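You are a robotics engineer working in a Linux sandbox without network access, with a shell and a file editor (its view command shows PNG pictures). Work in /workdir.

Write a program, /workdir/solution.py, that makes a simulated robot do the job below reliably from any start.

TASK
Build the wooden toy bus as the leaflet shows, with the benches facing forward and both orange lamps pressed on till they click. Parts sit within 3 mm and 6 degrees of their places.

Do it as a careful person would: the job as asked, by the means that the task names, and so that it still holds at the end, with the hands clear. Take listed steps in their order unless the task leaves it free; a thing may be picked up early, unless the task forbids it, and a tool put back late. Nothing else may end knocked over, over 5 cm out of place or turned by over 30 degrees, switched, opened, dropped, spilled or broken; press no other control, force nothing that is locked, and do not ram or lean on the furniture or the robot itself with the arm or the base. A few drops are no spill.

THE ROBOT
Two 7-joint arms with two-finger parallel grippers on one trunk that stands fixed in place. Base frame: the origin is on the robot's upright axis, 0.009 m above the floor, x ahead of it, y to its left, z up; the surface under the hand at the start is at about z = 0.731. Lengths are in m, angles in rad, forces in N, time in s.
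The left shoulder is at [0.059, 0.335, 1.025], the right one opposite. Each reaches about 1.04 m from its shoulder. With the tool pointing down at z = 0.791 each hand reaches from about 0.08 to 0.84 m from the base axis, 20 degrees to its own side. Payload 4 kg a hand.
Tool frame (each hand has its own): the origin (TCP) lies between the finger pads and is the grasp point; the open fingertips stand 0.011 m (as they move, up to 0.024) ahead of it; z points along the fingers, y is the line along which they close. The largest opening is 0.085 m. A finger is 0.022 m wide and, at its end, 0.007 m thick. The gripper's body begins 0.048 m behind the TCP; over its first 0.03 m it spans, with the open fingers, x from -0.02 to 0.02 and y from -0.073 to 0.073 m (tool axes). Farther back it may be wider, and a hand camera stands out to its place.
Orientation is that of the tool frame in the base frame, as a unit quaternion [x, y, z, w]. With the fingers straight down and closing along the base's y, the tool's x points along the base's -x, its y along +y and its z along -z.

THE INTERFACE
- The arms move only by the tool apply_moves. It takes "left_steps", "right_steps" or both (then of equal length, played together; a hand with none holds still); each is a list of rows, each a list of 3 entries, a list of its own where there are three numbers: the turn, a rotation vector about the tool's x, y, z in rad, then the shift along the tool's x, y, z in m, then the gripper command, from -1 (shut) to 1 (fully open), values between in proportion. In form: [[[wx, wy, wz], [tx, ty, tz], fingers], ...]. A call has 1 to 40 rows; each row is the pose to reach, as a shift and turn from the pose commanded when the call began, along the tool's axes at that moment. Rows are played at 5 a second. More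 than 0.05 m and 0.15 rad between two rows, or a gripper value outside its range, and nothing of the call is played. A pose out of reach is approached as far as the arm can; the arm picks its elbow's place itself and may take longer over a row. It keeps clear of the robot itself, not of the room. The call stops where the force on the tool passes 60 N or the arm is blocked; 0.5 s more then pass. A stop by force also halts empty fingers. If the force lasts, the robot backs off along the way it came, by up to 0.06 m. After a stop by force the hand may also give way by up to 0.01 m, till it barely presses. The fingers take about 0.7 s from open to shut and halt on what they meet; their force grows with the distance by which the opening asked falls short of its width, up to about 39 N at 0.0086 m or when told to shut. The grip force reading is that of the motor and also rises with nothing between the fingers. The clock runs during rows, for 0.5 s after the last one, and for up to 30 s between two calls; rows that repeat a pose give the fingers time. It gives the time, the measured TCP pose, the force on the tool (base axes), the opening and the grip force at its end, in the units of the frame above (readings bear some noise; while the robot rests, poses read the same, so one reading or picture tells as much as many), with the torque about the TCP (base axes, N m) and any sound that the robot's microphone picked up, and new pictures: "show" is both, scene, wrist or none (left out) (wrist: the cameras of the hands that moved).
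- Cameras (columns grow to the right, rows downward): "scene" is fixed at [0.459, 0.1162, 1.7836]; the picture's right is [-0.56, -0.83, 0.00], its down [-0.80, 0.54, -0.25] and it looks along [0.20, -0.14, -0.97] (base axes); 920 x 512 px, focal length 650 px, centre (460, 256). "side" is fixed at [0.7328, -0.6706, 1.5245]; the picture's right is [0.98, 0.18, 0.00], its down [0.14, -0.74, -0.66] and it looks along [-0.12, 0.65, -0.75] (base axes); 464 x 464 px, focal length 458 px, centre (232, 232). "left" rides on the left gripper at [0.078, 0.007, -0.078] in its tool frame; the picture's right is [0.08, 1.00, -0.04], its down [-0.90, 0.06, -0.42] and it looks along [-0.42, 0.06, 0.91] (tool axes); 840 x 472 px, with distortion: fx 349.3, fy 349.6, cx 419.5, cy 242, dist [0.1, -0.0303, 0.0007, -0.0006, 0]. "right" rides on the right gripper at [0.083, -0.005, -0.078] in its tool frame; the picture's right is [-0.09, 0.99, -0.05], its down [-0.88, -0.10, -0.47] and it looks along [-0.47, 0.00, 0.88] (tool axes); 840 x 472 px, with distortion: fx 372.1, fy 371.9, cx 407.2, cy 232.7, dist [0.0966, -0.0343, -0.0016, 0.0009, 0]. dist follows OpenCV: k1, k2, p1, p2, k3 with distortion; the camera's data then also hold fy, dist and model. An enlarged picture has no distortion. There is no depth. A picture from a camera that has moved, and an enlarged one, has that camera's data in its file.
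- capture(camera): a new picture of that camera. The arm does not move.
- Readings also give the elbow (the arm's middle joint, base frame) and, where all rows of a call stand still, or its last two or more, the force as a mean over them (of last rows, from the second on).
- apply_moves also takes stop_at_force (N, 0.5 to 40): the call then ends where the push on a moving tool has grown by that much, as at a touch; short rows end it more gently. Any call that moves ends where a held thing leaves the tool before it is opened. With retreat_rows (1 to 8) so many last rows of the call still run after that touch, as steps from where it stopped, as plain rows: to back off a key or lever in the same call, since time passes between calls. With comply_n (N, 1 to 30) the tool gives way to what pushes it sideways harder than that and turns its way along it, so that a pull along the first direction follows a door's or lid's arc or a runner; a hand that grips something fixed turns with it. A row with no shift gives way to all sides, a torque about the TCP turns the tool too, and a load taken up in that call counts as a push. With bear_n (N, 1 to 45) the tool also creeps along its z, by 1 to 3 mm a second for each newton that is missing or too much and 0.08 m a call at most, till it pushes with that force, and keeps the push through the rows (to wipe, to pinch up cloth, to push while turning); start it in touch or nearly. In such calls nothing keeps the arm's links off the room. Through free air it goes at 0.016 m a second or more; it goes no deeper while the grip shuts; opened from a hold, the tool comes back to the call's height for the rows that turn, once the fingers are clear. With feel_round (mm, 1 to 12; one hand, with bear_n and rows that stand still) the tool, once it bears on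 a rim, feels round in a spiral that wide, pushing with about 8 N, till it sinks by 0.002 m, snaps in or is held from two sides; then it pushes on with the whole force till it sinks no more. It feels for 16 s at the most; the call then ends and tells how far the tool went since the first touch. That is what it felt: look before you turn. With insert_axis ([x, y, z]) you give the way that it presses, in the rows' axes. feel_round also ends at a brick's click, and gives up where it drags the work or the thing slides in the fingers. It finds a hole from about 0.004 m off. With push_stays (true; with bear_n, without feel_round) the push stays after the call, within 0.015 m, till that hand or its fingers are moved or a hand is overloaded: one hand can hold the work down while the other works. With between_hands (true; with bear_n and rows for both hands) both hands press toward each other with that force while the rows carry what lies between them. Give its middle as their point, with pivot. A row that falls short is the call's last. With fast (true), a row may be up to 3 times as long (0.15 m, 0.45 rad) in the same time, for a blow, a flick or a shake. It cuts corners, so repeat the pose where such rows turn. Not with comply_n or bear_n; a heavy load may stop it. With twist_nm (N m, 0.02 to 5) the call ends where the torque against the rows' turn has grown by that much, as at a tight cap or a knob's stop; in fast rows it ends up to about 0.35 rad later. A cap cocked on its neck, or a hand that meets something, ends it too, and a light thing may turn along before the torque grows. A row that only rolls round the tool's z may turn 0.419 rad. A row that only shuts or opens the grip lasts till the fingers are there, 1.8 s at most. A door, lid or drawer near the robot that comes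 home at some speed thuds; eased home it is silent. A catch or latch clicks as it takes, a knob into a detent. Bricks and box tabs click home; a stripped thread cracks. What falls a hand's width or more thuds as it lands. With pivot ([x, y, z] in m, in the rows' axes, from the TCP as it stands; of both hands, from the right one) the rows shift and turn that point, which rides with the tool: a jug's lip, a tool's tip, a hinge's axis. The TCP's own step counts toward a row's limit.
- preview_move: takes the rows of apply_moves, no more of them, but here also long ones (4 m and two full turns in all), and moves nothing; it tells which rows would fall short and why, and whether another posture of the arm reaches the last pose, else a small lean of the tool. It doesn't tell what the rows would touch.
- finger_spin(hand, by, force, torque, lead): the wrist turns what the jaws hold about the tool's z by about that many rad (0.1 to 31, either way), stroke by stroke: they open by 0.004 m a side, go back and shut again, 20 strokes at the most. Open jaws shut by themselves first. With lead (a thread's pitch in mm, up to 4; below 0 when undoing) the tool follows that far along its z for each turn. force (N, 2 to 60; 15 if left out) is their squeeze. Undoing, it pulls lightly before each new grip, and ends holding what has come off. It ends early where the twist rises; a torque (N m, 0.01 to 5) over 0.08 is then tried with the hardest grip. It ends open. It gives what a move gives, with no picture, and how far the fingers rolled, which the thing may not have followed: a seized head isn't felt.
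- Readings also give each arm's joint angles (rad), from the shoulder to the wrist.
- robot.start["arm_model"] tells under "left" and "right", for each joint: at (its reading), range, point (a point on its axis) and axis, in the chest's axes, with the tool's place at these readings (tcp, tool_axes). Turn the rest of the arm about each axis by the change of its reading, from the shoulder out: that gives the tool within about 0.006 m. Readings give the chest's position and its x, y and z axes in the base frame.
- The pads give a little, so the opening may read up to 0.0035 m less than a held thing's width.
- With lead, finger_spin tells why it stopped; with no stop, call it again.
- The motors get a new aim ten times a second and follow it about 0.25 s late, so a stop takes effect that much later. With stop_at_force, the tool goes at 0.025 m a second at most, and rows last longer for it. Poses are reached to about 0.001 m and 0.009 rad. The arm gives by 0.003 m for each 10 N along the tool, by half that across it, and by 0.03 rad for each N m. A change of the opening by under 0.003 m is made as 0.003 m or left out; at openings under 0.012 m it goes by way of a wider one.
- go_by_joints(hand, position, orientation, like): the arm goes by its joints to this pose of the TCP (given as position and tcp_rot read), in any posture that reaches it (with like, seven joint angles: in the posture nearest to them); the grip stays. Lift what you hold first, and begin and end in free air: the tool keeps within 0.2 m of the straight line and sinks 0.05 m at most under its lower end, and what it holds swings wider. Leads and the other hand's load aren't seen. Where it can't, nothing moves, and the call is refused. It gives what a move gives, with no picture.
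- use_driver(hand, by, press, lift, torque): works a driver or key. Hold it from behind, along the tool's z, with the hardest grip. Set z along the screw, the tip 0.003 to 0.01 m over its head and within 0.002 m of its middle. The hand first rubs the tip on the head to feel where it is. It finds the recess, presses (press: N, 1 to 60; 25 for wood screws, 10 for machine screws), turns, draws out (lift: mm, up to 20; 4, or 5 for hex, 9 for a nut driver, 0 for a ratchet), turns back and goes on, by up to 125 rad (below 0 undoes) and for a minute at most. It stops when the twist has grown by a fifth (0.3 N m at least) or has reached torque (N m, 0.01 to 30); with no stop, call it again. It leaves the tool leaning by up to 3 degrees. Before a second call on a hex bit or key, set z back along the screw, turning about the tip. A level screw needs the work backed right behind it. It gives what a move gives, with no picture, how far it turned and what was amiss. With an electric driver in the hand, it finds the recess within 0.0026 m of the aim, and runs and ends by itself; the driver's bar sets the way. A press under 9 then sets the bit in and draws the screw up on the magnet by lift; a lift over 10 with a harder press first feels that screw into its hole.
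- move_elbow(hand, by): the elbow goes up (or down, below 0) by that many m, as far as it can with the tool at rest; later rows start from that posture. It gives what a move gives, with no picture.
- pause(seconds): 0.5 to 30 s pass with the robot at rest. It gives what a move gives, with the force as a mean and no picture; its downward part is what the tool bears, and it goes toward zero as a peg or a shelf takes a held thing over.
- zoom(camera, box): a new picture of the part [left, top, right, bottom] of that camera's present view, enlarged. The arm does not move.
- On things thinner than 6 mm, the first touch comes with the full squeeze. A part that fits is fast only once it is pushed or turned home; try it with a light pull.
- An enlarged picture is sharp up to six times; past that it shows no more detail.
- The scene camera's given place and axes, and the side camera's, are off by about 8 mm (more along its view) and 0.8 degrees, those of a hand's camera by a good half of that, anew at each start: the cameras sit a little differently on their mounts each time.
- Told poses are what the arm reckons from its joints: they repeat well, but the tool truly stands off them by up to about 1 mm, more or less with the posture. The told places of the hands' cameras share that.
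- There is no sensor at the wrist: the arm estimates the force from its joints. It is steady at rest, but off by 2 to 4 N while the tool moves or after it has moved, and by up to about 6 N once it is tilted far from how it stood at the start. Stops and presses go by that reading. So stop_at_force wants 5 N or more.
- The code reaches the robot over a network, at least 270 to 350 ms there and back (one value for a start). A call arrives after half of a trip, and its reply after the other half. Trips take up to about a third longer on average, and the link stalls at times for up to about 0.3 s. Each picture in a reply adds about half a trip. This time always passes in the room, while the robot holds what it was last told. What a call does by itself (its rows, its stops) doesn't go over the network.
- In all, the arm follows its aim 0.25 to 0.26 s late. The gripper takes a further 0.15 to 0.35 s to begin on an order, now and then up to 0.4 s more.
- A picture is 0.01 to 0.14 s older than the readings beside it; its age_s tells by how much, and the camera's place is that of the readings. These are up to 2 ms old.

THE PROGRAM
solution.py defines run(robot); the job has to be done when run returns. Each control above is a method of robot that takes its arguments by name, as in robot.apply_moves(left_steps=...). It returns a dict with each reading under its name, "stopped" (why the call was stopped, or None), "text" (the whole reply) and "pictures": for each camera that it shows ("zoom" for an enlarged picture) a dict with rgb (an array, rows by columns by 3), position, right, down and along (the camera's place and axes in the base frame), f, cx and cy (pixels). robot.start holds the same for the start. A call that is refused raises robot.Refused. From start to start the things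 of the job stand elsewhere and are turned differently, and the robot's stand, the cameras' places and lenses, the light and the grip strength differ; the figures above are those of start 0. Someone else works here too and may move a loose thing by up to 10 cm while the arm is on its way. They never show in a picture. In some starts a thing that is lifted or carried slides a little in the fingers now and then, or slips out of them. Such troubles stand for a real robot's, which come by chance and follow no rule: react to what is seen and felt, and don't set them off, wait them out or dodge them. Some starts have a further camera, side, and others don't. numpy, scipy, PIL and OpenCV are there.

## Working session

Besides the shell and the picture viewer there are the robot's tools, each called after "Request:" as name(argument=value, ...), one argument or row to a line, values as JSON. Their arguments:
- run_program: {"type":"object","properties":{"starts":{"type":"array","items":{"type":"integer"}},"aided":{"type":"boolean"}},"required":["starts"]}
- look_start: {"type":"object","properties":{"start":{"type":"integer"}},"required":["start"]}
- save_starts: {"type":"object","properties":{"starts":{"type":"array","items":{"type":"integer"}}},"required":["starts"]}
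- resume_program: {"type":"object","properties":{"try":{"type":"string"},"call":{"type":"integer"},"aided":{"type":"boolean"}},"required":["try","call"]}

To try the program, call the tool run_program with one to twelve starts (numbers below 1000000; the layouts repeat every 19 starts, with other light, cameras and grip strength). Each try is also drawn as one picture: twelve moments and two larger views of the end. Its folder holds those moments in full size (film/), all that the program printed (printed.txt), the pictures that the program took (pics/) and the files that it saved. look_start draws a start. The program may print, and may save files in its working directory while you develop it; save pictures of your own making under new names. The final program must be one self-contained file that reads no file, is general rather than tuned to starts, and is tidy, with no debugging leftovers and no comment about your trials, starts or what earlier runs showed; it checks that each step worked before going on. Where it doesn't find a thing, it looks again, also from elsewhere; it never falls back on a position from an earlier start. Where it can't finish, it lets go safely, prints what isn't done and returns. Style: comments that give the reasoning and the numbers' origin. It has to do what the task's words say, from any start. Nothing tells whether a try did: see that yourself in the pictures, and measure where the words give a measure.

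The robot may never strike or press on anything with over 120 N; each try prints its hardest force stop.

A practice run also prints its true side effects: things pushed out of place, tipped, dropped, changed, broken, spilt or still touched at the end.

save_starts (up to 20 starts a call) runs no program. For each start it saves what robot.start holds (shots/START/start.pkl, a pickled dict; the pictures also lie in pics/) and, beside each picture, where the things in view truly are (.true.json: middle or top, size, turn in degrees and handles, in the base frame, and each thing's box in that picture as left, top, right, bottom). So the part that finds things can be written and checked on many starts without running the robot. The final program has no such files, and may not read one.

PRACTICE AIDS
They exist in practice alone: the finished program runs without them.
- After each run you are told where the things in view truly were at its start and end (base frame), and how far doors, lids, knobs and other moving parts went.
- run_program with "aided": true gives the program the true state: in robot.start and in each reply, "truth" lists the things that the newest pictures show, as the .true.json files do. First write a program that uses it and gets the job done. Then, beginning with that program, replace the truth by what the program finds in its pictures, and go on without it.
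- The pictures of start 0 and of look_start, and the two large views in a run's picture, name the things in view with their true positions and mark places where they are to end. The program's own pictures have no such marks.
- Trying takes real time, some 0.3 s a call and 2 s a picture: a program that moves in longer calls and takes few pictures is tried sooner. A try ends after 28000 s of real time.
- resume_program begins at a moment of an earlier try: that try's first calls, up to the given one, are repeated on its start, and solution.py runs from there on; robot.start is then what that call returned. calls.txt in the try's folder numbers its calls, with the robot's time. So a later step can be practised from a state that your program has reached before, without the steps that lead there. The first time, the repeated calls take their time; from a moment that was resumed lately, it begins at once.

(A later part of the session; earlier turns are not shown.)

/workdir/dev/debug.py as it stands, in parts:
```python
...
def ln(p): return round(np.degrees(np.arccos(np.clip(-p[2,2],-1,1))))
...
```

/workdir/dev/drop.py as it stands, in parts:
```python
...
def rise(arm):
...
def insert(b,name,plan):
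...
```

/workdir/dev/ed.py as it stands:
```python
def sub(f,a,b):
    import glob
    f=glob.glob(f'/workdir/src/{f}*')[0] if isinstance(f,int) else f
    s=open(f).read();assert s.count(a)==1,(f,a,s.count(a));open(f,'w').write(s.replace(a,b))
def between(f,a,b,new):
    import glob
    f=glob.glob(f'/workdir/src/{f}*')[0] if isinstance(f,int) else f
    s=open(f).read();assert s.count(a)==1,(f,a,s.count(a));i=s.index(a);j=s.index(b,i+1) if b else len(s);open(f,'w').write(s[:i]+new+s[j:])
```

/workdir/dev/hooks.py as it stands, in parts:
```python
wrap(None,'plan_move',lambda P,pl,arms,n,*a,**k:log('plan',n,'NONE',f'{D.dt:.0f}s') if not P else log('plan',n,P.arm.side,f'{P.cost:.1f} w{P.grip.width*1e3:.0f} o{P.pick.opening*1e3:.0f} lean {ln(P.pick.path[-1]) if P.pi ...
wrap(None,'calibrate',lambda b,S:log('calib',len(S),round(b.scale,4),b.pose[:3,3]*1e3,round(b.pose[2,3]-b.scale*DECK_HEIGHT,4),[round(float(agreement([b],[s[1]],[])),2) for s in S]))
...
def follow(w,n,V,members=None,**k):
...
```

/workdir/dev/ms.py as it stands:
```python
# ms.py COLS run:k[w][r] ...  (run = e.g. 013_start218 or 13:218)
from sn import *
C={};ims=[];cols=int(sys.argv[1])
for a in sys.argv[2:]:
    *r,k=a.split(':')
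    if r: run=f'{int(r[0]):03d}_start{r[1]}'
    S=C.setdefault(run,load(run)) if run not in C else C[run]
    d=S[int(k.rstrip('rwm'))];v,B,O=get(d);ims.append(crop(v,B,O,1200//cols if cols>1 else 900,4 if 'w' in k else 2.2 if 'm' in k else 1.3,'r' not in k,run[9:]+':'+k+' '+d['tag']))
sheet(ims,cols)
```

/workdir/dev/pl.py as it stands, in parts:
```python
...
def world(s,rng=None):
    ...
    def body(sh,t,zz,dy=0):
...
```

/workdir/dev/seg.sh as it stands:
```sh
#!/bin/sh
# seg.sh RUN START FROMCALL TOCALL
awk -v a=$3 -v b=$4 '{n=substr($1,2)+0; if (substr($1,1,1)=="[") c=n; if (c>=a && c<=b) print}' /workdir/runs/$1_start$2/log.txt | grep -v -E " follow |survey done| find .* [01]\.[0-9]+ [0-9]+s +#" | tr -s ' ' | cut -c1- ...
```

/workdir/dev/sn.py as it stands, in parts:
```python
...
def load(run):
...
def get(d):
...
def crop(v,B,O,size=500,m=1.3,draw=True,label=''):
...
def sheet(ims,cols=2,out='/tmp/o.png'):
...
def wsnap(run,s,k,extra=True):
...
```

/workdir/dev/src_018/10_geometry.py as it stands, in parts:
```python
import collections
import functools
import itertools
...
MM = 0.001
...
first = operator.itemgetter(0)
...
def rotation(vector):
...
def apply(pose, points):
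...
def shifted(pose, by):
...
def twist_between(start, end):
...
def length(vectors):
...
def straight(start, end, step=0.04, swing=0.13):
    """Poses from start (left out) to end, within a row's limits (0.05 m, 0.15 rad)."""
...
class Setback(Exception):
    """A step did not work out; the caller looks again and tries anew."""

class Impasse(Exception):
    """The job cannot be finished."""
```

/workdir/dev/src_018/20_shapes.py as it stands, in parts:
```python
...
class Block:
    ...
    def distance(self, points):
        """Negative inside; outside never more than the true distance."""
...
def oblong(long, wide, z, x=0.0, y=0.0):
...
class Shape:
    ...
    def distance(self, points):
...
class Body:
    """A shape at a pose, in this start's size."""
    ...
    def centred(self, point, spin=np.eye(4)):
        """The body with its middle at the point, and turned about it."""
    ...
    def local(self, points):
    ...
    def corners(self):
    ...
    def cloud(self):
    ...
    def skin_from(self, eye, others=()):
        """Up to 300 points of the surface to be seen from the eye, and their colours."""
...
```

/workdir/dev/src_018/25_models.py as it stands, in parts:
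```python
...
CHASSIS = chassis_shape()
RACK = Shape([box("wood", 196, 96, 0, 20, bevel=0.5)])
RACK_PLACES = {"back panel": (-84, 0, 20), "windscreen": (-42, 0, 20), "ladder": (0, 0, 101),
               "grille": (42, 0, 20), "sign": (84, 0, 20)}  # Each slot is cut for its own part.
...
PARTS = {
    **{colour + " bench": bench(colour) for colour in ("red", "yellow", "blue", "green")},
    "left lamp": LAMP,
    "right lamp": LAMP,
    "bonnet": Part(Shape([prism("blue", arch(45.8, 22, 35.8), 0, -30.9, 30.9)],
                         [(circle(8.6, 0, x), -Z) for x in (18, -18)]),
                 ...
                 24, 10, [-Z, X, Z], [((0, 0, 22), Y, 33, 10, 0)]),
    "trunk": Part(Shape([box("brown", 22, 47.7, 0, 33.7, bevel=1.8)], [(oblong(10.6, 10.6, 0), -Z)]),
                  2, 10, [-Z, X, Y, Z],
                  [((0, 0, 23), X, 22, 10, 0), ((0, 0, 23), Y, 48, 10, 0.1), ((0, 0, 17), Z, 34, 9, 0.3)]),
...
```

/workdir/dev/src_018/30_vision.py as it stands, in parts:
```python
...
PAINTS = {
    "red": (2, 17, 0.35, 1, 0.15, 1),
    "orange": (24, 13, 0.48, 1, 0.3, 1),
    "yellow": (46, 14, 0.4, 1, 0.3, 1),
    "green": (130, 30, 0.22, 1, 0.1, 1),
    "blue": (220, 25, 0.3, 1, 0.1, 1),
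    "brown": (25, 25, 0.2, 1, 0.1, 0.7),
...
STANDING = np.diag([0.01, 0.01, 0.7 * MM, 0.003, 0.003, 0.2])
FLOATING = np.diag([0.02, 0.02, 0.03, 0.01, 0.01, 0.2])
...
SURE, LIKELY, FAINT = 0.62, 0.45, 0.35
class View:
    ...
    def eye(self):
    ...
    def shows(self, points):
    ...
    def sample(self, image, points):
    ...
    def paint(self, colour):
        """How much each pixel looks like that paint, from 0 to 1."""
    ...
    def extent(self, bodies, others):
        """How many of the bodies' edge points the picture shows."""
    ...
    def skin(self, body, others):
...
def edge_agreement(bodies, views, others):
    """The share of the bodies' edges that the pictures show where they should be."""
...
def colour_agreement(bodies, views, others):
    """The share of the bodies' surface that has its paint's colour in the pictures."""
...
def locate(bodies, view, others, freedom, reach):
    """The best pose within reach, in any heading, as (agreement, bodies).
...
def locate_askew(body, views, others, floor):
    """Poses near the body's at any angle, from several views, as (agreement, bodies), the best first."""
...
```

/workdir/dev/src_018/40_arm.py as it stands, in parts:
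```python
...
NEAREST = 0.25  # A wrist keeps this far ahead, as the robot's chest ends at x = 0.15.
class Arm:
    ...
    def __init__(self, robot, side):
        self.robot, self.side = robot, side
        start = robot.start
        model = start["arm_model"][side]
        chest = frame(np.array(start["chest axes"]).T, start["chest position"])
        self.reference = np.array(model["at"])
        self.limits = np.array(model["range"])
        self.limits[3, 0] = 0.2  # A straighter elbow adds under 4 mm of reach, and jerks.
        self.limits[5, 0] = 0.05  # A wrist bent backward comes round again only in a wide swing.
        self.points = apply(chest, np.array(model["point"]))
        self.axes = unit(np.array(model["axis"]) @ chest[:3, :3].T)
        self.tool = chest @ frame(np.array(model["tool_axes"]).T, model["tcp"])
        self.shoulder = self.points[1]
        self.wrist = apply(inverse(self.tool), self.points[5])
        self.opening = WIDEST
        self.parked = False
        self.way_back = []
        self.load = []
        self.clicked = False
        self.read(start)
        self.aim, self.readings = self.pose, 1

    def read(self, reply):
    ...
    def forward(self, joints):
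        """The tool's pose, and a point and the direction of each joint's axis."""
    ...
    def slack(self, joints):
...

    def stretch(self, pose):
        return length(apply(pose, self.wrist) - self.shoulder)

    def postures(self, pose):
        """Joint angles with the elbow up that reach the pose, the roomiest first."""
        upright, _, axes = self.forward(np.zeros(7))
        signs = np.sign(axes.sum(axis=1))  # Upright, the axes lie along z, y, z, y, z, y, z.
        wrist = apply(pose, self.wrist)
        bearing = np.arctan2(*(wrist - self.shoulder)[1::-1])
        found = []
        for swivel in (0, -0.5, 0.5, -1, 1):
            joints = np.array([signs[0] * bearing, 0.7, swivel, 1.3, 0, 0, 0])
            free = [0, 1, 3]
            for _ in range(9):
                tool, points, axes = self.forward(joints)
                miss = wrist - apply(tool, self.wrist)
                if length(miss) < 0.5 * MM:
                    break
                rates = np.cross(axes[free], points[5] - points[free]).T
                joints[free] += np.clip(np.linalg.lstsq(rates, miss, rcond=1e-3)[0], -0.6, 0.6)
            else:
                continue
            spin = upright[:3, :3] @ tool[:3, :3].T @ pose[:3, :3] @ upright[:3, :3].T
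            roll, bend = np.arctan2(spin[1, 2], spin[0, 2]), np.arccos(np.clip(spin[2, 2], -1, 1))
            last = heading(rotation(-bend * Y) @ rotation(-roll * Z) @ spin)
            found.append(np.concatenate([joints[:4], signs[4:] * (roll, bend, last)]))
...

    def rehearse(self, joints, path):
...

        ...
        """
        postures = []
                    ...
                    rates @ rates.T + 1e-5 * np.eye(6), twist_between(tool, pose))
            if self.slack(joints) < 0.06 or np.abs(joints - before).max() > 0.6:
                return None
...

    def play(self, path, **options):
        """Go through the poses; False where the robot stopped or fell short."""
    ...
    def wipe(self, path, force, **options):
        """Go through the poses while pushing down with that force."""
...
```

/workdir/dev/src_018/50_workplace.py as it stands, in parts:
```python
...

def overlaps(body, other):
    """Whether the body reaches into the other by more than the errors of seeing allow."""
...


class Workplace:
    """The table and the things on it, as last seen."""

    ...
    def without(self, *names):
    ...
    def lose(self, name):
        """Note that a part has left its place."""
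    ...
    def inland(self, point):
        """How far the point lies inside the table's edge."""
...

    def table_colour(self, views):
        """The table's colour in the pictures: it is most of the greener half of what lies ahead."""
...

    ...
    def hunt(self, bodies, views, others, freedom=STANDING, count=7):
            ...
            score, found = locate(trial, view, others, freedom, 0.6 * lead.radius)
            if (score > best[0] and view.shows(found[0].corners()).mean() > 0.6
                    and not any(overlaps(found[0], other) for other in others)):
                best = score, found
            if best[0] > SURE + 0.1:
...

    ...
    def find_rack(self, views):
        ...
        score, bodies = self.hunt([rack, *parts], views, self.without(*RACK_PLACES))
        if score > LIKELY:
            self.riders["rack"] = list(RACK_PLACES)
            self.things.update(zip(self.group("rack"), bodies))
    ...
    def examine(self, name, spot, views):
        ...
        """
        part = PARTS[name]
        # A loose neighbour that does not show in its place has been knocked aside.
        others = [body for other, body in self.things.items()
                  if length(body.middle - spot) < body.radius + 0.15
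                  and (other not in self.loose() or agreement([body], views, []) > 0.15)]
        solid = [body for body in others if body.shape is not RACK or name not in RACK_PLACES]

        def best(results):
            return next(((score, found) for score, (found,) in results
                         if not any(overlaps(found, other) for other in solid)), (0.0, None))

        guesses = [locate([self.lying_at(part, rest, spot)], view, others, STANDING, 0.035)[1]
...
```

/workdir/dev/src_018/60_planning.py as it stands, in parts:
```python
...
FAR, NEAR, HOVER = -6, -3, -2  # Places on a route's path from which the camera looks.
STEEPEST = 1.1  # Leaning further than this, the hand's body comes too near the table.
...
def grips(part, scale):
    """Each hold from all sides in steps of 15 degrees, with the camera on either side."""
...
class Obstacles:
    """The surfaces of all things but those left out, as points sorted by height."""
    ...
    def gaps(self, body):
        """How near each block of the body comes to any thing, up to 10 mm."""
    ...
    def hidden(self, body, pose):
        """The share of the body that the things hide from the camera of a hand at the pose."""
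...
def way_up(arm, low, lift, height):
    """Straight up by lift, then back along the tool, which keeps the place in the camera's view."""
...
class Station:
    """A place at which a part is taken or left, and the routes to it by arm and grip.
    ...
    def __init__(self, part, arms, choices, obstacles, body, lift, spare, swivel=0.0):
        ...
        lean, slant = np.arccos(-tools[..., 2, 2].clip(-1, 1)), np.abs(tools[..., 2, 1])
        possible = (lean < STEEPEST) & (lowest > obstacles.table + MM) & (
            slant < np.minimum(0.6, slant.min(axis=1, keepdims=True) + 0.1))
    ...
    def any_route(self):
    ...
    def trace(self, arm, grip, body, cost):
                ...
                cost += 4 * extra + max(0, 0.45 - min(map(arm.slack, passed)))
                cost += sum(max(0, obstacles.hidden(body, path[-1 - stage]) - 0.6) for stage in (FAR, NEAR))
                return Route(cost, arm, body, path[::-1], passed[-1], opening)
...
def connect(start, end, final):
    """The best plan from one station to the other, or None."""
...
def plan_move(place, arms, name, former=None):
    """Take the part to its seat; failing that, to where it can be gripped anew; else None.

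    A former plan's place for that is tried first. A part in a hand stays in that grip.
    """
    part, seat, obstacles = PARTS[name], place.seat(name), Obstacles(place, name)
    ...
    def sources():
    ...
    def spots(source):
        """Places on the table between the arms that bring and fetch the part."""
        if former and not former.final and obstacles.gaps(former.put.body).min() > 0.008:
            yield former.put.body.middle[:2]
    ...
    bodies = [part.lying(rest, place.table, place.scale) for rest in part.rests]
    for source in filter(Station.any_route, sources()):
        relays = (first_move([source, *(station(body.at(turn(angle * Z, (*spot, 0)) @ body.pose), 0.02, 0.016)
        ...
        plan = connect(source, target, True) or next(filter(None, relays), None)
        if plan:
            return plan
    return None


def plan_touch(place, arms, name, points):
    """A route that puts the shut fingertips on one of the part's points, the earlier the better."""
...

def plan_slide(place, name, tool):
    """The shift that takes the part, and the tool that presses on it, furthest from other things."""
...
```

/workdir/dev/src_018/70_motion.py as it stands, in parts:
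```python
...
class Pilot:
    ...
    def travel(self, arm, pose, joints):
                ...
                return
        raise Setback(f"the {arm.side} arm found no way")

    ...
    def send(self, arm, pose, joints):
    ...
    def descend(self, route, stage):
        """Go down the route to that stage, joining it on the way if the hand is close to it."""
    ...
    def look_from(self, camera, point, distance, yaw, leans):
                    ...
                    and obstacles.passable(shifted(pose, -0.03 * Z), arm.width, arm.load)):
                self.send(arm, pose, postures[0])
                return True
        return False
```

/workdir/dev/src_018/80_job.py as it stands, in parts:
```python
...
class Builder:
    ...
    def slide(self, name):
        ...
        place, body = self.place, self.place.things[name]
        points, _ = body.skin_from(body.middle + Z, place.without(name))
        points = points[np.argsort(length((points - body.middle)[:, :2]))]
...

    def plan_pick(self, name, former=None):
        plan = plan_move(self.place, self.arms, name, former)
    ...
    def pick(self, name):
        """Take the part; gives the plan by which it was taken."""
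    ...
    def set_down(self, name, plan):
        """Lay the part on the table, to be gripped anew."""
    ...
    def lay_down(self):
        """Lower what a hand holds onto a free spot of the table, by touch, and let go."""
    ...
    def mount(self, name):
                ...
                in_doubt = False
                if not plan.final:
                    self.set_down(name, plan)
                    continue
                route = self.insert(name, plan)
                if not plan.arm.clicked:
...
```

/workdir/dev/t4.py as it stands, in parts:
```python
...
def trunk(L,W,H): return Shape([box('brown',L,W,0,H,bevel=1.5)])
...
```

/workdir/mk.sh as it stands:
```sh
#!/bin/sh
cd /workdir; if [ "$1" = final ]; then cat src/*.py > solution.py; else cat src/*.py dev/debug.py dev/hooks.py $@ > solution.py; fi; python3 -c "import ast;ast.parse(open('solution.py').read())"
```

View /tmp/o.png

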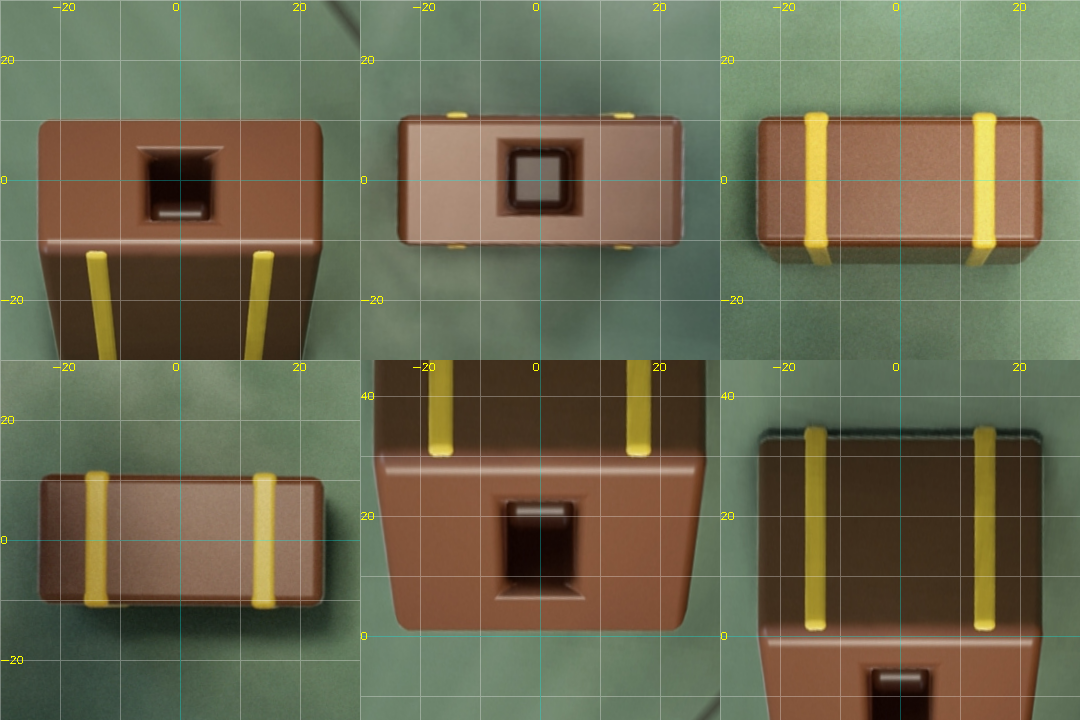

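```bash
cd /workdir && python3 - <<'E'
exec(open('dev/ed.py').read())
sub(25,'''bevel=1.8)], [(oblong(10.6, 10.6, 0), -Z)]),''','''bevel=1.8)],
                        [(oblong(11.6, 11.6, 0), -Z), *((oblong(22, 3.6, 34, y=y), Z) for y in (14, -14))]),''')
E
grep -B3 "held thing left" runs/01[3478]_*/log.txt | grep -E "left the tool" | grep -v Looking | cut -c1-120; cat > /tmp/a.py <<'E'
import sys;sys.path.insert(0,'/workdir/dev')
from sn import *
import time
ims=[]
for s,name,K,spot,true in ((23,'red bench',(16,17,18),(623.8,97.5,772.1),(624,102,765)),(36,'yellow bench',(52,53,54),(716.2,289.9,770.5),(712,289,759))):
    w,arms,S=wsnap(18,s,K[0],False);V=[get(S[k])[0] for k in K];spot=np.array(spot)*MM;true=np.array(true)*MM
    others = [body for body in w.without(name) if length(body.middle - spot) < body.radius + 0.15]
    R=locate_askew(Body(PARTS[name].shape,np.eye(4),w.scale).centred(spot),V,others,w.table)
    for sc,(b,) in R[:6]+[r for r in R if length(r[1][0].middle-true)<.008][:3]:
        print(s,f'{sc:.2f}',(b.middle-true)*1e3,-b.pose[2,:3],[n for n,o in w.things.items() if overlaps(b,o)],sum(v.extent([b],others) for v in V),sum(v.extent([b],[]) for v in V))
    ims+=[crop(v,R[0][1]+others,[],400,.7) for v in V]
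sheet(ims,3)
E
timeout 500 python3 /tmp/a.py
```

```text
runs/013_start213/log.txt:[75 193]   > apply_moves {} stopped in row 8 (right hand): the held thing left the tool; the c
runs/013_start217/log.txt:[276 606]   > apply_moves {} stopped in row 6 (left hand): the held thing left the tool; the c
runs/013_start217/log.txt:[379 818]   > apply_moves {} heard: thud / stopped in row 9 (right hand): the held thing left 
runs/014_start11/log.txt:[157 443]   > apply_moves {} stopped in row 8 (left hand): the held thing left the tool; the co
runs/014_start11/log.txt:[206 567]   > apply_moves {} heard: thud / stopped in row 8 (right hand): the held thing left t
runs/014_start6/log.txt:[180 745]   > apply_moves {} heard: thud / stopped in row 8 (right hand): the held thing left th
runs/017_start310/log.txt:[32 115]   > apply_moves {} stopped in row 8 (left hand): the held thing left the tool; the co
runs/017_start310/log.txt:[338 823]   > apply_moves {} stopped in row 7 (right hand): the held thing left the tool; the 
runs/018_start19/log.txt:[120 289]   > apply_moves {} stopped in row 7 (left hand): the held thing left the tool; the co
runs/018_start34/log.txt:[360 1227]   > go_by_joints {} stopped (right hand): the held thing left the tool; the commande
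runs/018_start34/log.txt:[399 1332]   > apply_moves {} stopped in row 6 (right hand): the held thing left the tool; the 
runs/018_start34/log.txt:[699 2268]   > apply_moves {} stopped in row 6 (right hand): the held thing left the tool; the 
23 0.98 [ 0.16 -0.48 -0.55] [0.32 0.   0.95] ['sign'] 481 616
23 0.98 [ 0.16 -0.49 -0.55] [0.32 0.   0.95] ['sign'] 481 616
23 0.60 [ 0.21 -0.29 -0.18] [ 0.31  0.   -0.95] ['rack'] 453 558
23 0.57 [1.11 2.8  5.05] [ 0.6 -0.  -0.8] ['rack', 'sign'] 451 604
23 0.54 [ 0.51  0.69 -0.61] [-0.27  0.    0.96] ['rack', 'sign'] 490 607
23 0.51 [2.36 9.59 4.96] [ 0.89 -0.03 -0.45] ['rack', 'sign'] 482 516
23 0.98 [ 0.16 -0.48 -0.55] [0.32 0.   0.95] ['sign'] 481 616
23 0.98 [ 0.16 -0.49 -0.55] [0.32 0.   0.95] ['sign'] 481 616
23 0.60 [ 0.21 -0.29 -0.18] [ 0.31  0.   -0.95] ['rack'] 453 558
36 0.92 [0.38 0.27 0.23] [ 0.34 -0.    0.94] ['sign'] 782 826
36 0.63 [ -3.49  -0.07 -20.44] [-0.99  0.12 -0.12] [] 269 525
36 0.62 [-0.05  0.41 -0.01] [-0.34  0.   -0.94] ['rack'] 735 857
36 0.61 [-0.07  0.43 -0.22] [-0.34  0.   -0.94] ['rack'] 735 857
36 0.61 [-0.03  0.37  0.21] [-0.34  0.   -0.94] ['rack'] 735 857
36 0.59 [-4.46  0.02  4.69] [ 0.66 -0.   -0.75] ['rack', 'sign'] 412 697
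36 0.92 [0.38 0.27 0.23] [ 0.34 -0.    0.94] ['sign'] 782 826
36 0.62 [-0.05  0.41 -0.01] [-0.34  0.   -0.94] ['rack'] 735 857
36 0.61 [-0.07  0.43 -0.22] [-0.34  0.   -0.94] ['rack'] 735 857
```

View /tmp/o.png

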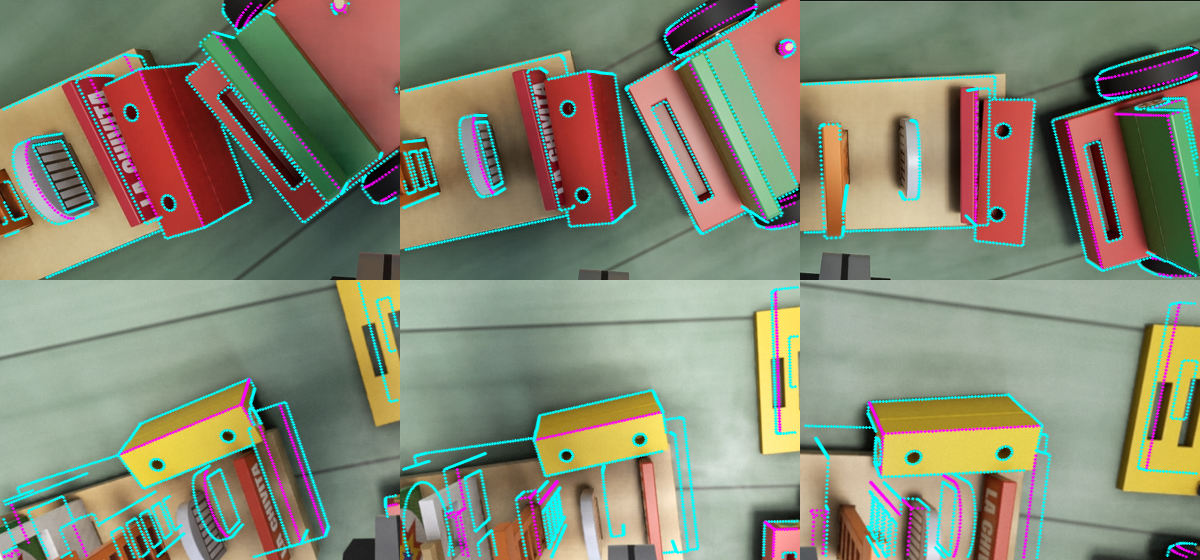

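```bash
cd /workdir && grep -h calib runs/01[378]_*/log.txt | tr -s ' ' | cut -c1-120; dev/seg.sh 018 36 0 30 | head -30; grep follow runs/018_start36/log.txt | head -8;  python3 dev/ms.py 2 18:36:1m 2m
```

```text
[17 57] calib 7 0.9502 [621.6 18.5 772.2] 0.7304 [0.85, 0.86, 0.79, 0.88, 0.83, 0.81, 0.83]
[17 56] calib 7 0.9826 [619. -8. 776.9] 0.7337 [0.83, 0.87, 0.82, 0.9, 0.8, 0.82, 0.82]
[17 58] calib 7 0.9987 [617.8 -76.7 789.3] 0.7453 [0.79, 0.8, 0.89, 0.9, 0.85, 0.82, 0.87]
[17 56] calib 7 0.9885 [568.2 3.1 778.2] 0.7347 [0.85, 0.89, 0.87, 0.89, 0.83, 0.87, 0.83]
[17 57] calib 7 0.9466 [520.5 214. 788.1] 0.7464 [0.86, 0.86, 0.81, 0.86, 0.86, 0.85, 0.87]
[17 58] calib 7 0.9258 [ 541.7 -120.8 775.2] 0.7345 [0.75, 0.82, 0.91, 0.86, 0.78, 0.84, 0.79]
[17 50] calib 7 0.9525 [ 632.1 -115.3 786.5] 0.7446 [0.8, 0.8, 0.76, 0.82, 0.74, 0.76, 0.74]
[17 55] calib 7 0.9227 [ 547.7 -152.9 775.5] 0.7349 [0.65, 0.83, 0.76, 0.82, 0.8, 0.78, 0.81]
[17 56] calib 7 0.9449 [550.1 -77.5 781.8] 0.7403 [0.57, 0.85, 0.83, 0.86, 0.79, 0.79, 0.78]
[17 61] calib 7 0.9335 [ 561.7 -170.3 781.2] 0.7402 [0.77, 0.82, 0.8, 0.83, 0.75, 0.78, 0.75]
[17 56] calib 7 0.9996 [595.2 -74.4 792.7] 0.7488 [0.75, 0.76, 0.73, 0.78, 0.83, 0.84, 0.78]
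[17 62] calib 7 0.9406 [556.4 37.9 776. ] 0.7346 [0.83, 0.82, 0.88, 0.87, 0.85, 0.87, 0.81]
[17 49] calib 7 0.9695 [ 579.1 -166.6 779.6] 0.7369 [0.9, 0.85, 0.79, 0.85, 0.79, 0.82, 0.79]
[17 58] calib 7 0.9742 [589.4 84.5 775.7] 0.7329 [0.78, 0.83, 0.86, 0.85, 0.74, 0.7, 0.77]
[17 68] calib 7 0.9506 [593.7 127.3 777.1] 0.7353 [0.71, 0.81, 0.76, 0.82, 0.83, 0.83, 0.82]
[17 58] calib 7 0.9788 [569.3 -92.2 789.9] 0.7468 [0.63, 0.82, 0.86, 0.84, 0.75, 0.77, 0.66]
[17 58] calib 7 0.9436 [579.7 57.7 781.5] 0.74 [0.86, 0.89, 0.81, 0.89, 0.74, 0.72, 0.71]
[17 57] calib 7 0.9271 [589.8 -34.5 784.4] 0.7437 [0.75, 0.85, 0.83, 0.86, 0.84, 0.85, 0.84]
[17 60] calib 7 0.9493 [621.2 18.1 772.5] 0.7308 [0.8, 0.79, 0.82, 0.83, 0.83, 0.85, 0.87]
[17 57] calib 7 0.9823 [618.8 -7.1 776.4] 0.7332 [0.85, 0.84, 0.81, 0.83, 0.78, 0.77, 0.77]
[17 56] calib 7 1.0016 [617.9 -76.7 788.4] 0.7444 [0.74, 0.72, 0.85, 0.85, 0.82, 0.82, 0.82]
[17 56] calib 7 0.9901 [568.9 2.6 777.8] 0.7342 [0.74, 0.78, 0.82, 0.81, 0.77, 0.8, 0.77]
[17 52] calib 7 0.9685 [ 579.3 -166.7 779.9] 0.7373 [0.85, 0.84, 0.87, 0.85, 0.85, 0.86, 0.88]
[17 57] calib 7 0.977 [569.2 -92.3 790.6] 0.7476 [0.63, 0.77, 0.87, 0.87, 0.83, 0.84, 0.77]
[17 59] calib 6 0.944 [580.7 58.3 781.8] 0.7403 [0.88, 0.85, 0.9, 0.76, 0.72, 0.77]
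[17 56] calib 7 0.9267 [590. -34.3 785. ] 0.7442 [0.59, 0.87, 0.85, 0.89, 0.87, 0.86, 0.87]
[17 59] calib 6 0.944 [580.7 58.3 781.8] 0.7403 [0.88, 0.85, 0.9, 0.76, 0.72, 0.77]
[23 74] find bonnet 0.50 4s [ 734.2 -129.2 757.2] #2
[23 74] plan green bench left 3.0 w81 o85 lean 8/8 4s
[27 105] confirm 0.94/0.94 #3
[27 105] plan green bench left 2.6 w81 o85 lean 8/8 0s
[29 110] near [-0.1 0. -0. -0. -0.1 -0.5] 0.92 #4
[30 113] guarded True [ 0.2 0.1 -0.4 0.9 -1.3 1.9] [0.0, -0.5, 0.2]
[23 74]  follow chassis [0. 0. 0. 0. 0. 0.] 0.37 #1
[35 122]  follow chassis [ 0.3  0.1 -0.3  0.8 -0.1  0. ] 0.86 #6
[37 124]  follow chassis [-0.  -0.1 -0.1  0.2  0.1  0.6] 0.87 #8
[44 136]  follow chassis [-0.5  0.1  0.   0.4 -0.2 -0.9] 0.82 #9
[62 172]  follow chassis [0. 0. 0. 0. 0. 0.] 0.39 #13
[62 172]  follow rack [-0.1 -0.  -0.4 -3.5  0.6  1.4] 0.71 #14
[97 277]  follow chassis [ 0.  -0.5  0.2  0.1 -0.3  0.1] 0.91 #25
[106 292]  follow chassis [-0.2 -0.6  0.2  0.  -0.1  0. ] 0.88 #27
```

View /tmp/o.png

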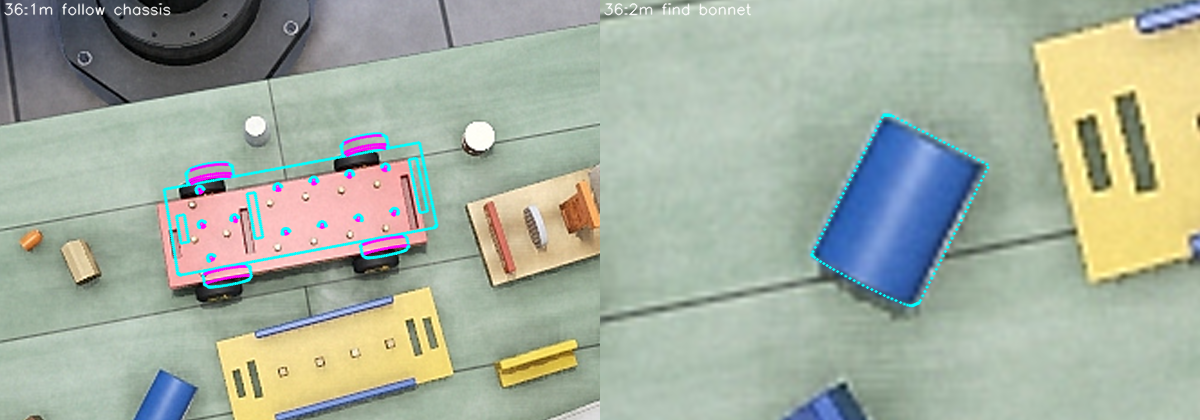

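```bash
cd /workdir && cat > dev/cp.py <<'E'
# colour agreement of all things in the scene view and in confirm views
from sn import *
R=collections.defaultdict(list)
def add(tag,b,v,O,r):
    p,c=v.skin(b,O)
    for col in set(c):
        if (c==col).sum()>25:
            hsv=v.sample(cv2.cvtColor(cv2.blur(v.rgb,(3,3)),cv2.COLOR_RGB2HSV),p[c==col]);hsv[:,0]=(hsv[:,0]+60)%360-60
            R[tag,b.name,col].append((round(float(v.sample(v.paint(col),p[c==col]).mean()),2),r,' '.join(f'{x:.2f}'.rstrip('0') if i else f'{x:.0f}' for i,x in enumerate(np.median(hsv,axis=0)))))
for r in sorted(glob.glob('/workdir/runs/01[78]_*')):
    S=load(r.split('/')[-1]+'/');s=r.split('start')[1]
    v=get(S[1])[0];k=next(k for k,d in S.items() if d['tag'].startswith('confirm'));_,B,O=get(S[k])
    for b in B+O:
        if not(s=='36' and b.name=='chassis'): add('scene',b,v,B+O,s)
    for k,d in S.items():
        if d['tag'].startswith('confirm') or d['tag']=='follow chassis' and k<12 and d['blinds']:
            v,B,O=get(d)
            for b in B[:1]: add('hand',b,v,O,f'{s}:{k}')
for k in sorted(R):
    L=sorted(R[k])
    if L[0][0]<.6: print(*k,f'med {L[len(L)//2][0]}',*[f'| {a} {b} ({c})' for a,b,c in L[:3]])
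E
timeout 550 python3 dev/cp.py
```

```text
hand blue bench blue med 1.0 | 0.4 317:18 (227 0.23 0.74) | 0.4 31:33 (226 0.23 0.79) | 0.78 305:21 (223 0.31 0.67)
hand churn silver med 0.95 | 0.5 321:125 (213 0.21 0.47) | 0.78 316:125 (210 0.11 0.53) | 0.83 23:291 (205 0.14 0.48)
hand drum white med 1.0 | 0.22 21:179 (124 0.11 0.31) | 0.99 23:202 (68 0.01 0.69) | 1.0 19:195 (228 0.02 0.79)
hand grille wood med 1.0 | 0.53 34:113 (44 0.21 0.98) | 0.82 34:110 (43 0.24 0.77) | 1.0 21:104 (42 0.3 0.79)
hand red bench red med 1.0 | 0.59 310:19 (-1 0.32 0.88) | 0.96 31:22 (1 0.66 0.79) | 0.97 31:20 (1 0.66 0.75)
hand roof blue med 0.69 | 0.5 310:108 (219 0.53 0.36) | 0.51 21:163 (219 0.37 0.33) | 0.51 310:117 (219 0.54 0.35)
scene back panel green med 0.35 | 0.23 318 (72 0.49 0.34) | 0.26 319 (69 0.44 0.42) | 0.26 34 (74 0.43 0.4)
scene chassis red med 0.97 | 0.4 309 (7 0.29 0.8) | 0.4 37 (3 0.29 0.89) | 0.44 307 (-1 0.29 0.84)
scene chassis wood med 0.91 | 0.16 316 (6 0.35 0.81) | 0.49 310 (10 0.45 0.79) | 0.61 307 (11 0.28 0.8)
scene drum red med 0.46 | 0.26 317 (15 0.27 0.49) | 0.44 21 (18 0.34 0.44) | 0.46 322 (6 0.31 0.46)
scene green bench green med 1.0 | 0.52 36 (130 0.24 0.56) | 0.68 19 (115 0.19 0.7) | 0.87 322 (120 0.22 0.61)
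scene roof blue med 0.66 | 0.29 34 (218 0.21 0.64) | 0.4 319 (220 0.2 0.6) | 0.49 309 (224 0.25 0.62)
scene roof yellow med 0.96 | 0.55 309 (48 0.36 0.84) | 0.58 34 (42 0.36 0.88) | 0.75 27 (45 0.39 0.94)
scene windscreen white med 0.75 | 0.15 318 (32 0.29 0.57) | 0.46 319 (36 0.2 0.64) | 0.61 321 (30 0.17 0.58)
scene yellow bench yellow med 0.99 | 0.48 36 (61 0.32 0.66) | 0.85 316 (46 0.41 0.85) | 0.87 310 (44 0.4 0.88)
```

```bash
cd /workdir && cat > /tmp/a.py <<'E'
import sys;sys.path.insert(0,'/workdir/dev')
from sn import *
S=load('018_start36/');v,B,O=get(S[1])
for sc in (.944,.97):
    s,f=locate([Body(CHASSIS,B[0].pose,sc)],v,[],FLOATING,.05);print(s,edge_agreement(f,[v],[]),colour_agreement(f,[v],[]),twist_between(B[0].pose,f[0].pose)*1e3)
p,c=v.skin(f[0],[]);print(np.median(v.sample(cv2.cvtColor(v.rgb,cv2.COLOR_RGB2HSV),p[c=='red']),axis=0))
E
python3 /tmp/a.py; python3 - <<'E'
exec(open('dev/ed.py').read())
sub(30,'"red": (2, 17, 0.35,','"red": (2, 17, 0.25,')
sub(30,'"blue": (220, 25, 0.3,','"blue": (220, 25, 0.22,')
sub(30,'"yellow": (46, 14, 0.4,','"yellow": (48, 15, 0.34,')
E
python3 /tmp/a.py
```

```text
0.394814769482185 0.6997162061606149 0.314249857307947 [ 11.69 -12.57 -10.21  -1.65  -1.87  -6.87]
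0.3941876049628813 0.6985376815548138 0.3143039958638934 [  7.49 -12.14 -39.8   -1.13  -1.72  -6.97]
[2.45 0.26 0.98]
0.6997162061606149 0.6997162061606149 0.8976214629570115 [ 11.69 -12.57 -10.21  -1.65  -1.87  -6.87]
0.6985376815548138 0.6985376815548138 0.897613042464288 [  7.49 -12.14 -39.8   -1.13  -1.72  -6.97]
[2.45 0.26 0.98]
```

```bash
cd /workdir && sed -n 492,500p runs/018_start27/calls.txt | cut -c1-330; cat > /tmp/a.py <<'E'
import sys;sys.path.insert(0,'/workdir/dev')
from sn import *
w,arms,S=wsnap(18,27,163);P=plan_move(w,arms,'windscreen');a=P.arm
print(a.side,P.cost,P.pick.joints,P.pick.path[0][:3,2:].T,apply(P.pick.path[0],a.wrist),a.forward(P.pick.joints)[1][3],a.limits.T)
E
python3 /tmp/a.py; grep -c REFUSED runs/01[3478]_*/log.txt | grep -v ":0"
```

```text
492 1394.1 s apply_moves
493 1401.6 s go_by_joints
494 1406.2 s go_by_joints
495 1409.1 s go_by_joints
496 1418.8 s go_by_joints
497 1419.1 s zoom
498 1419.7 s zoom
499 1420.3 s zoom
500 1420.8 s zoom
left 5.502261238352805 [ 1.85  1.05  1.25  1.83  0.11  0.88 -1.69] [[ 0.61  0.61 -0.5 ]
 [ 0.44  0.1   0.95]] [ 0.25 -0.09  1.1 ] [-0.03 -0.03  1.23] [[-3.05 -2.2  -3.05  0.2  -3.05  0.05 -3.05]
 [ 3.05  2.2   3.05  2.53  3.05  2.04  3.05]]
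runs/013_start211/log.txt:2
runs/013_start213/log.txt:2
runs/013_start217/log.txt:1
runs/014_start11/log.txt:2
runs/014_start3/log.txt:1
runs/017_start305/log.txt:1
runs/017_start307/log.txt:1
runs/017_start310/log.txt:1
runs/017_start311/log.txt:3
runs/017_start314/log.txt:1
runs/017_start318/log.txt:2
runs/018_start19/log.txt:1
runs/018_start21/log.txt:1
runs/018_start27/log.txt:29
runs/018_start34/log.txt:1
```

```bash
cd /workdir && python3 - <<'E'
exec(open('dev/ed.py').read())
# graded overlap
between(50,"def overlaps(","class Workplace:","")
sub(50,'''    def table_colour(self, views):''','''    def credit(self, body, others):
        """1 for a body that stands free, down to 0 as it reaches into the table or the others."""
        shape = body.shape
        core = body.world(shape.skin - 3.5 * MM * shape.skin_normals)  # Allows for errors of seeing.
        inside = [other.shape.distance(other.local(core)) < 0 for other in others
                  if length(other.middle - body.middle) < other.radius + body.radius]
        return max(0.0, 1 - 1.2 * np.any([core[:, 2] < self.table, *inside], axis=0).mean())

    def table_colour(self, views):''')
sub(50,'''            if (score > best[0] and view.shows(found[0].corners()).mean() > 0.6
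                    and not any(overlaps(found[0], other) for other in others)):
                best = score, found''','''            if freedom is STANDING:
                score *= self.credit(found[0], others)
            if score > best[0] and view.shows(found[0].corners()).mean() > 0.6:
                best = score, found''')
sub(50,'''        solid = [body for body in others if body.shape is not RACK or name not in RACK_PLACES]

        def best(results):
            return next(((score, found) for score, (found,) in results
                         if not any(overlaps(found, other) for other in solid)), (0.0, None))
''','''
        def best(results):
            return max(((score * self.credit(found, others), found) for score, (found,) in results), key=first)
''')
sub(50,'''        part = PARTS[name]
        # A loose neighbour''','''        part = PARTS[name]
        for base in self.riders:  # The part may have shoved what it fell against.
            if base in self.things and views[-1].extent([self.things[base]], []) > 100:
                self.follow(base, views, reach=8 * MM)
        # A loose neighbour''')
sub(80,'''            if score > LIKELY:
                sightings''','''            if score > FAINT:
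                sightings''')
# elbow
sub(40,'''    def stretch(self, pose):''','''    def crowded(self, elbow):
        """Whether the elbow would be over the trunk."""
        return max(elbow[0], elbow[1] * np.sign(self.shoulder[1])) < 0.15

    def stretch(self, pose):''')
sub(40,'''            else:
                continue
            spin = upright''','''            if length(miss) >= 0.5 * MM or self.crowded(points[3]):
                continue
            spin = upright''')
sub(40,"if self.slack(joints) < 0.06 or np.abs(joints - before).max() > 0.6:","if self.slack(joints) < 0.06 or np.abs(joints - before).max() > 0.6 or self.crowded(points[3]):")
sub(40,"        self.way_back = []\n        self.load","        self.way_back = []\n        self.barred = []  # Poses to which no way was found.\n        self.load")
sub(60,'''        possible = (lean < STEEPEST)''','''        possible = (lean < STEEPEST)''')
sub(60,'''                cost += sum(max(0, obstacles.hidden(''','''                cost += 3 * sum(np.abs(path[-1] - pose).max() < 0.15 for pose in arm.barred)
                cost += sum(max(0, obstacles.hidden(''')
sub(10,'''class Impasse(''','''class NoWay(Setback):
    """The arm cannot get to a pose from where it is."""


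class Impasse(''')
sub(70,'''        raise Setback(f"the {arm.side} arm found no way")''','''        arm.barred.append(pose)
        raise NoWay(f"the {arm.side} arm found no way")''')
sub(70,'''                self.send(arm, pose, postures[0])
                return True''','''                with contextlib.suppress(NoWay):
                    self.send(arm, pose, postures[0])
                    return True''')
sub(10,"import functools","import contextlib\nimport functools")
# pinch-anyhow fallback
sub(60,'''    """Take the part to its seat; failing that, to where it can be gripped anew; else None.

    A former plan's place for that is tried first. A part in a hand stays in that grip.
    """''','''    """A plan that takes the part to its seat; failing that, to where it can be gripped anew.

    A former plan's place for that is tried first. As a last resort the plan only picks the
    part up; where not even that can be done, there is none. A held part stays in its grip.
    """''')
sub(60,"if former and not former.final and obstacles","if former and former.put and not former.final and obstacles")
sub(60,'''    for source in filter(Station.any_route, sources()):''','''    resort = None
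    for source in filter(Station.any_route, sources()):''')
sub(60,'''        if plan:
            return plan
    return None
''','''        if plan or held:
            return plan
        resort = resort or connect(source, source, False)._replace(put=None)
    return resort
''')
between(60,"def plan_slide(",None,'''def plan_slide(place, name, arm, tool):
    """A shift of the part, and of the tool that presses on it, to where it can be gripped."""
    part, body, obstacles = PARTS[name], place.things[name], Obstacles(place, name)
    tree, squeeze = cKDTree(obstacles.points[:, :2]), min(0, obstacles.gaps(body).min()) - MM

    def free(shift):
        there = shifted(tool, shift)
        return (arm.stretch(there) < max(0.69, arm.stretch(tool)) and apply(there, arm.wrist)[0] > NEAREST
                and obstacles.gaps(body.centred(body.middle + shift)).min() > squeeze
                and obstacles.room(there, 0) > 0 and place.inland(body.middle + shift) > 0.02)

    def merit(shift):
        room = min(tree.query((body.cloud() + shift)[:, :2])[0].min(), place.inland(body.middle + shift) - 0.02)
        return min(room, 0.04) - 0.1 * length(shift)

    def grippable(shift):
        there = body.centred(body.middle + shift)
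        return Station(part, [arm], grips(part, place.scale), obstacles, there, 0.02, 0.016).any_route()

    lines = [np.outer(np.arange(0.004, 0.13, 0.004), rotation(i * np.pi / 12 * Z) @ X) for i in range(24)]
    shifts = sorted((shift for line in lines for shift in list(itertools.takewhile(free, line))[:2:-5]),
                    key=merit, reverse=True)
    if not shifts:
        raise Setback(f"the {name} is hemmed in")
    return next(filter(grippable, shifts[:40]), shifts[0])


''')
between(80,"        points, _ = body.skin_from(body.middle + Z","    def plan_pick",'''        points, _ = body.skin_from(body.middle + Z)
        points = points[np.argsort(length((points - body.middle)[:, :2]))]
        route = plan_touch(place, self.arms, name, points[:len(points) // 2:len(points) // 24 + 1])
        arm, low = route.arm, route.path[-1]
        shift = plan_slide(place, name, arm, low)
        self.pilot.descend(route, NEAR)
        place.lose(name)
        place.last_seen = body.middle + shift
        arm.play(straight(arm.aim, low, 2 * MM), stop_at_force=6)
        arm.wipe([arm.aim] * 4 + straight(arm.aim, shifted(arm.aim, shift), 4 * MM), 6)
        arm.way_back = way_up(arm, arm.pose, 0.05, route.path[0][2, 3])
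        arm.rise()

''')
sub(80,'''                if not plan.final:
                    self.set_down(name, plan)
                    continue
''','''                if not plan.put:
                    self.lay_down()
                    continue
                if not plan.final:
                    self.set_down(name, plan)
                    continue
''')
sub('dev/hooks.py',"/{ln(P.put.path[-1])}","/{ln(P.put.path[-1]) if P.put else \"ANY\"}")
E
grep -n overlaps src/*.py dev/*.py | cut -c1-80; cat dev/pl.py; ./mk.sh; python3 dev/names.py
```

```text
dev/ex.py:19:    print(s,K[0],name,ok,f'{sc:.2f}',(b.middle-true)*1e3,-b.pose[2,
from lib import *
import time,types
def world(s,rng=None):
    T=truth(s);w=Workplace();k=w.scale=T['toy bus chassis']['size'][0]/.286;z=w.table=T['yellow toy roof']['foot_top_z'][0]
    def body(sh,t,zz,dy=0):
        b=Body(sh,turn(np.radians(t['yaw']+dy)*Z,[0,0,zz]),k);return b.at(shifted(b.pose,(t['centre']-b.middle)*[1,1,0]))
    c=w.things['chassis']=body(CHASSIS,T[TN['chassis']],z+k*DECK_HEIGHT)
    t=T[TN['ladder']];r=w.things['rack']=body(RACK,t,z,90)
    for n,p in RACK_PLACES.items(): w.things[n]=Body(PARTS[n].shape,frame(r.pose[:3,:3],r.world(np.array(p)*MM)),k)
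    for n in PARTS:
        if n not in w.things and TN.get(n) in T:
            t=T[TN[n]];e=np.ptp(PARTS[n].shape.corners,axis=0);w.things[n]=body(PARTS[n].shape,t,z,(90 if (t['size'][0]>t['size'][1])!=(e[0]>e[1]) else 0)+(rng.uniform(0,360) if rng and n!='roof' else 0))
    x=min(b.middle[0] for b in w.things.values())-.05;w.outline=np.float32([[x,-.8],[1.1,-.8],[1.1,.8],[x,.8]])[:,None]
    g=np.random.default_rng(s)
    for n in('left lamp','right lamp'):
        while 1:
            b=LAMP.lying(X,z,k);b=b.at(turn(g.uniform(0,6.3)*Z,[g.uniform(x+.05,.85),g.uniform(-.55,0),0])@b.pose)
            if Obstacles(w).gaps(b).min()>.0099: break
        w.things[n]=b
    rob=types.SimpleNamespace(start=pickle.load(open(f'shots/{s}/start.pkl','rb')))
    return w,[Arm(rob,'left'),Arm(rob,'right')]
if __name__=='__main__':
  for s in map(int,sys.argv[1:]):
    w,arms=world(s);c=w.things['chassis'];out=[];t0=time.time()
    for n,p in SEATS.items():
        seat=Body(PARTS[n].shape,frame(c.pose[:3,:3],c.world(np.array(p)*MM)),w.scale);t1=time.time()
        if n in w.things:
            try:
                P=plan_move(w,arms,n);o=f"{P.arm.side[0]}{P.cost:.1f} w{P.grip.width*1e3:.0f} {np.degrees(lean(P.pick.path[-1])):.0f}/{np.degrees(lean(P.put.path[-1])):.0f}"+('' if P.final else ' RELAY')
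                if P.cost>.9 or not P.final or time.time()-t1>5: out.append(f'{n}: {o} {time.time()-t1:.0f}s')
            except Setback as e: out.append('FAIL '+str(e))
        w.things[n]=seat
    print(s,round(time.time()-t0),' | '.join(out),flush=True)
unused ['_', '__getattr__', 'fb', 'os', 'pl']
```

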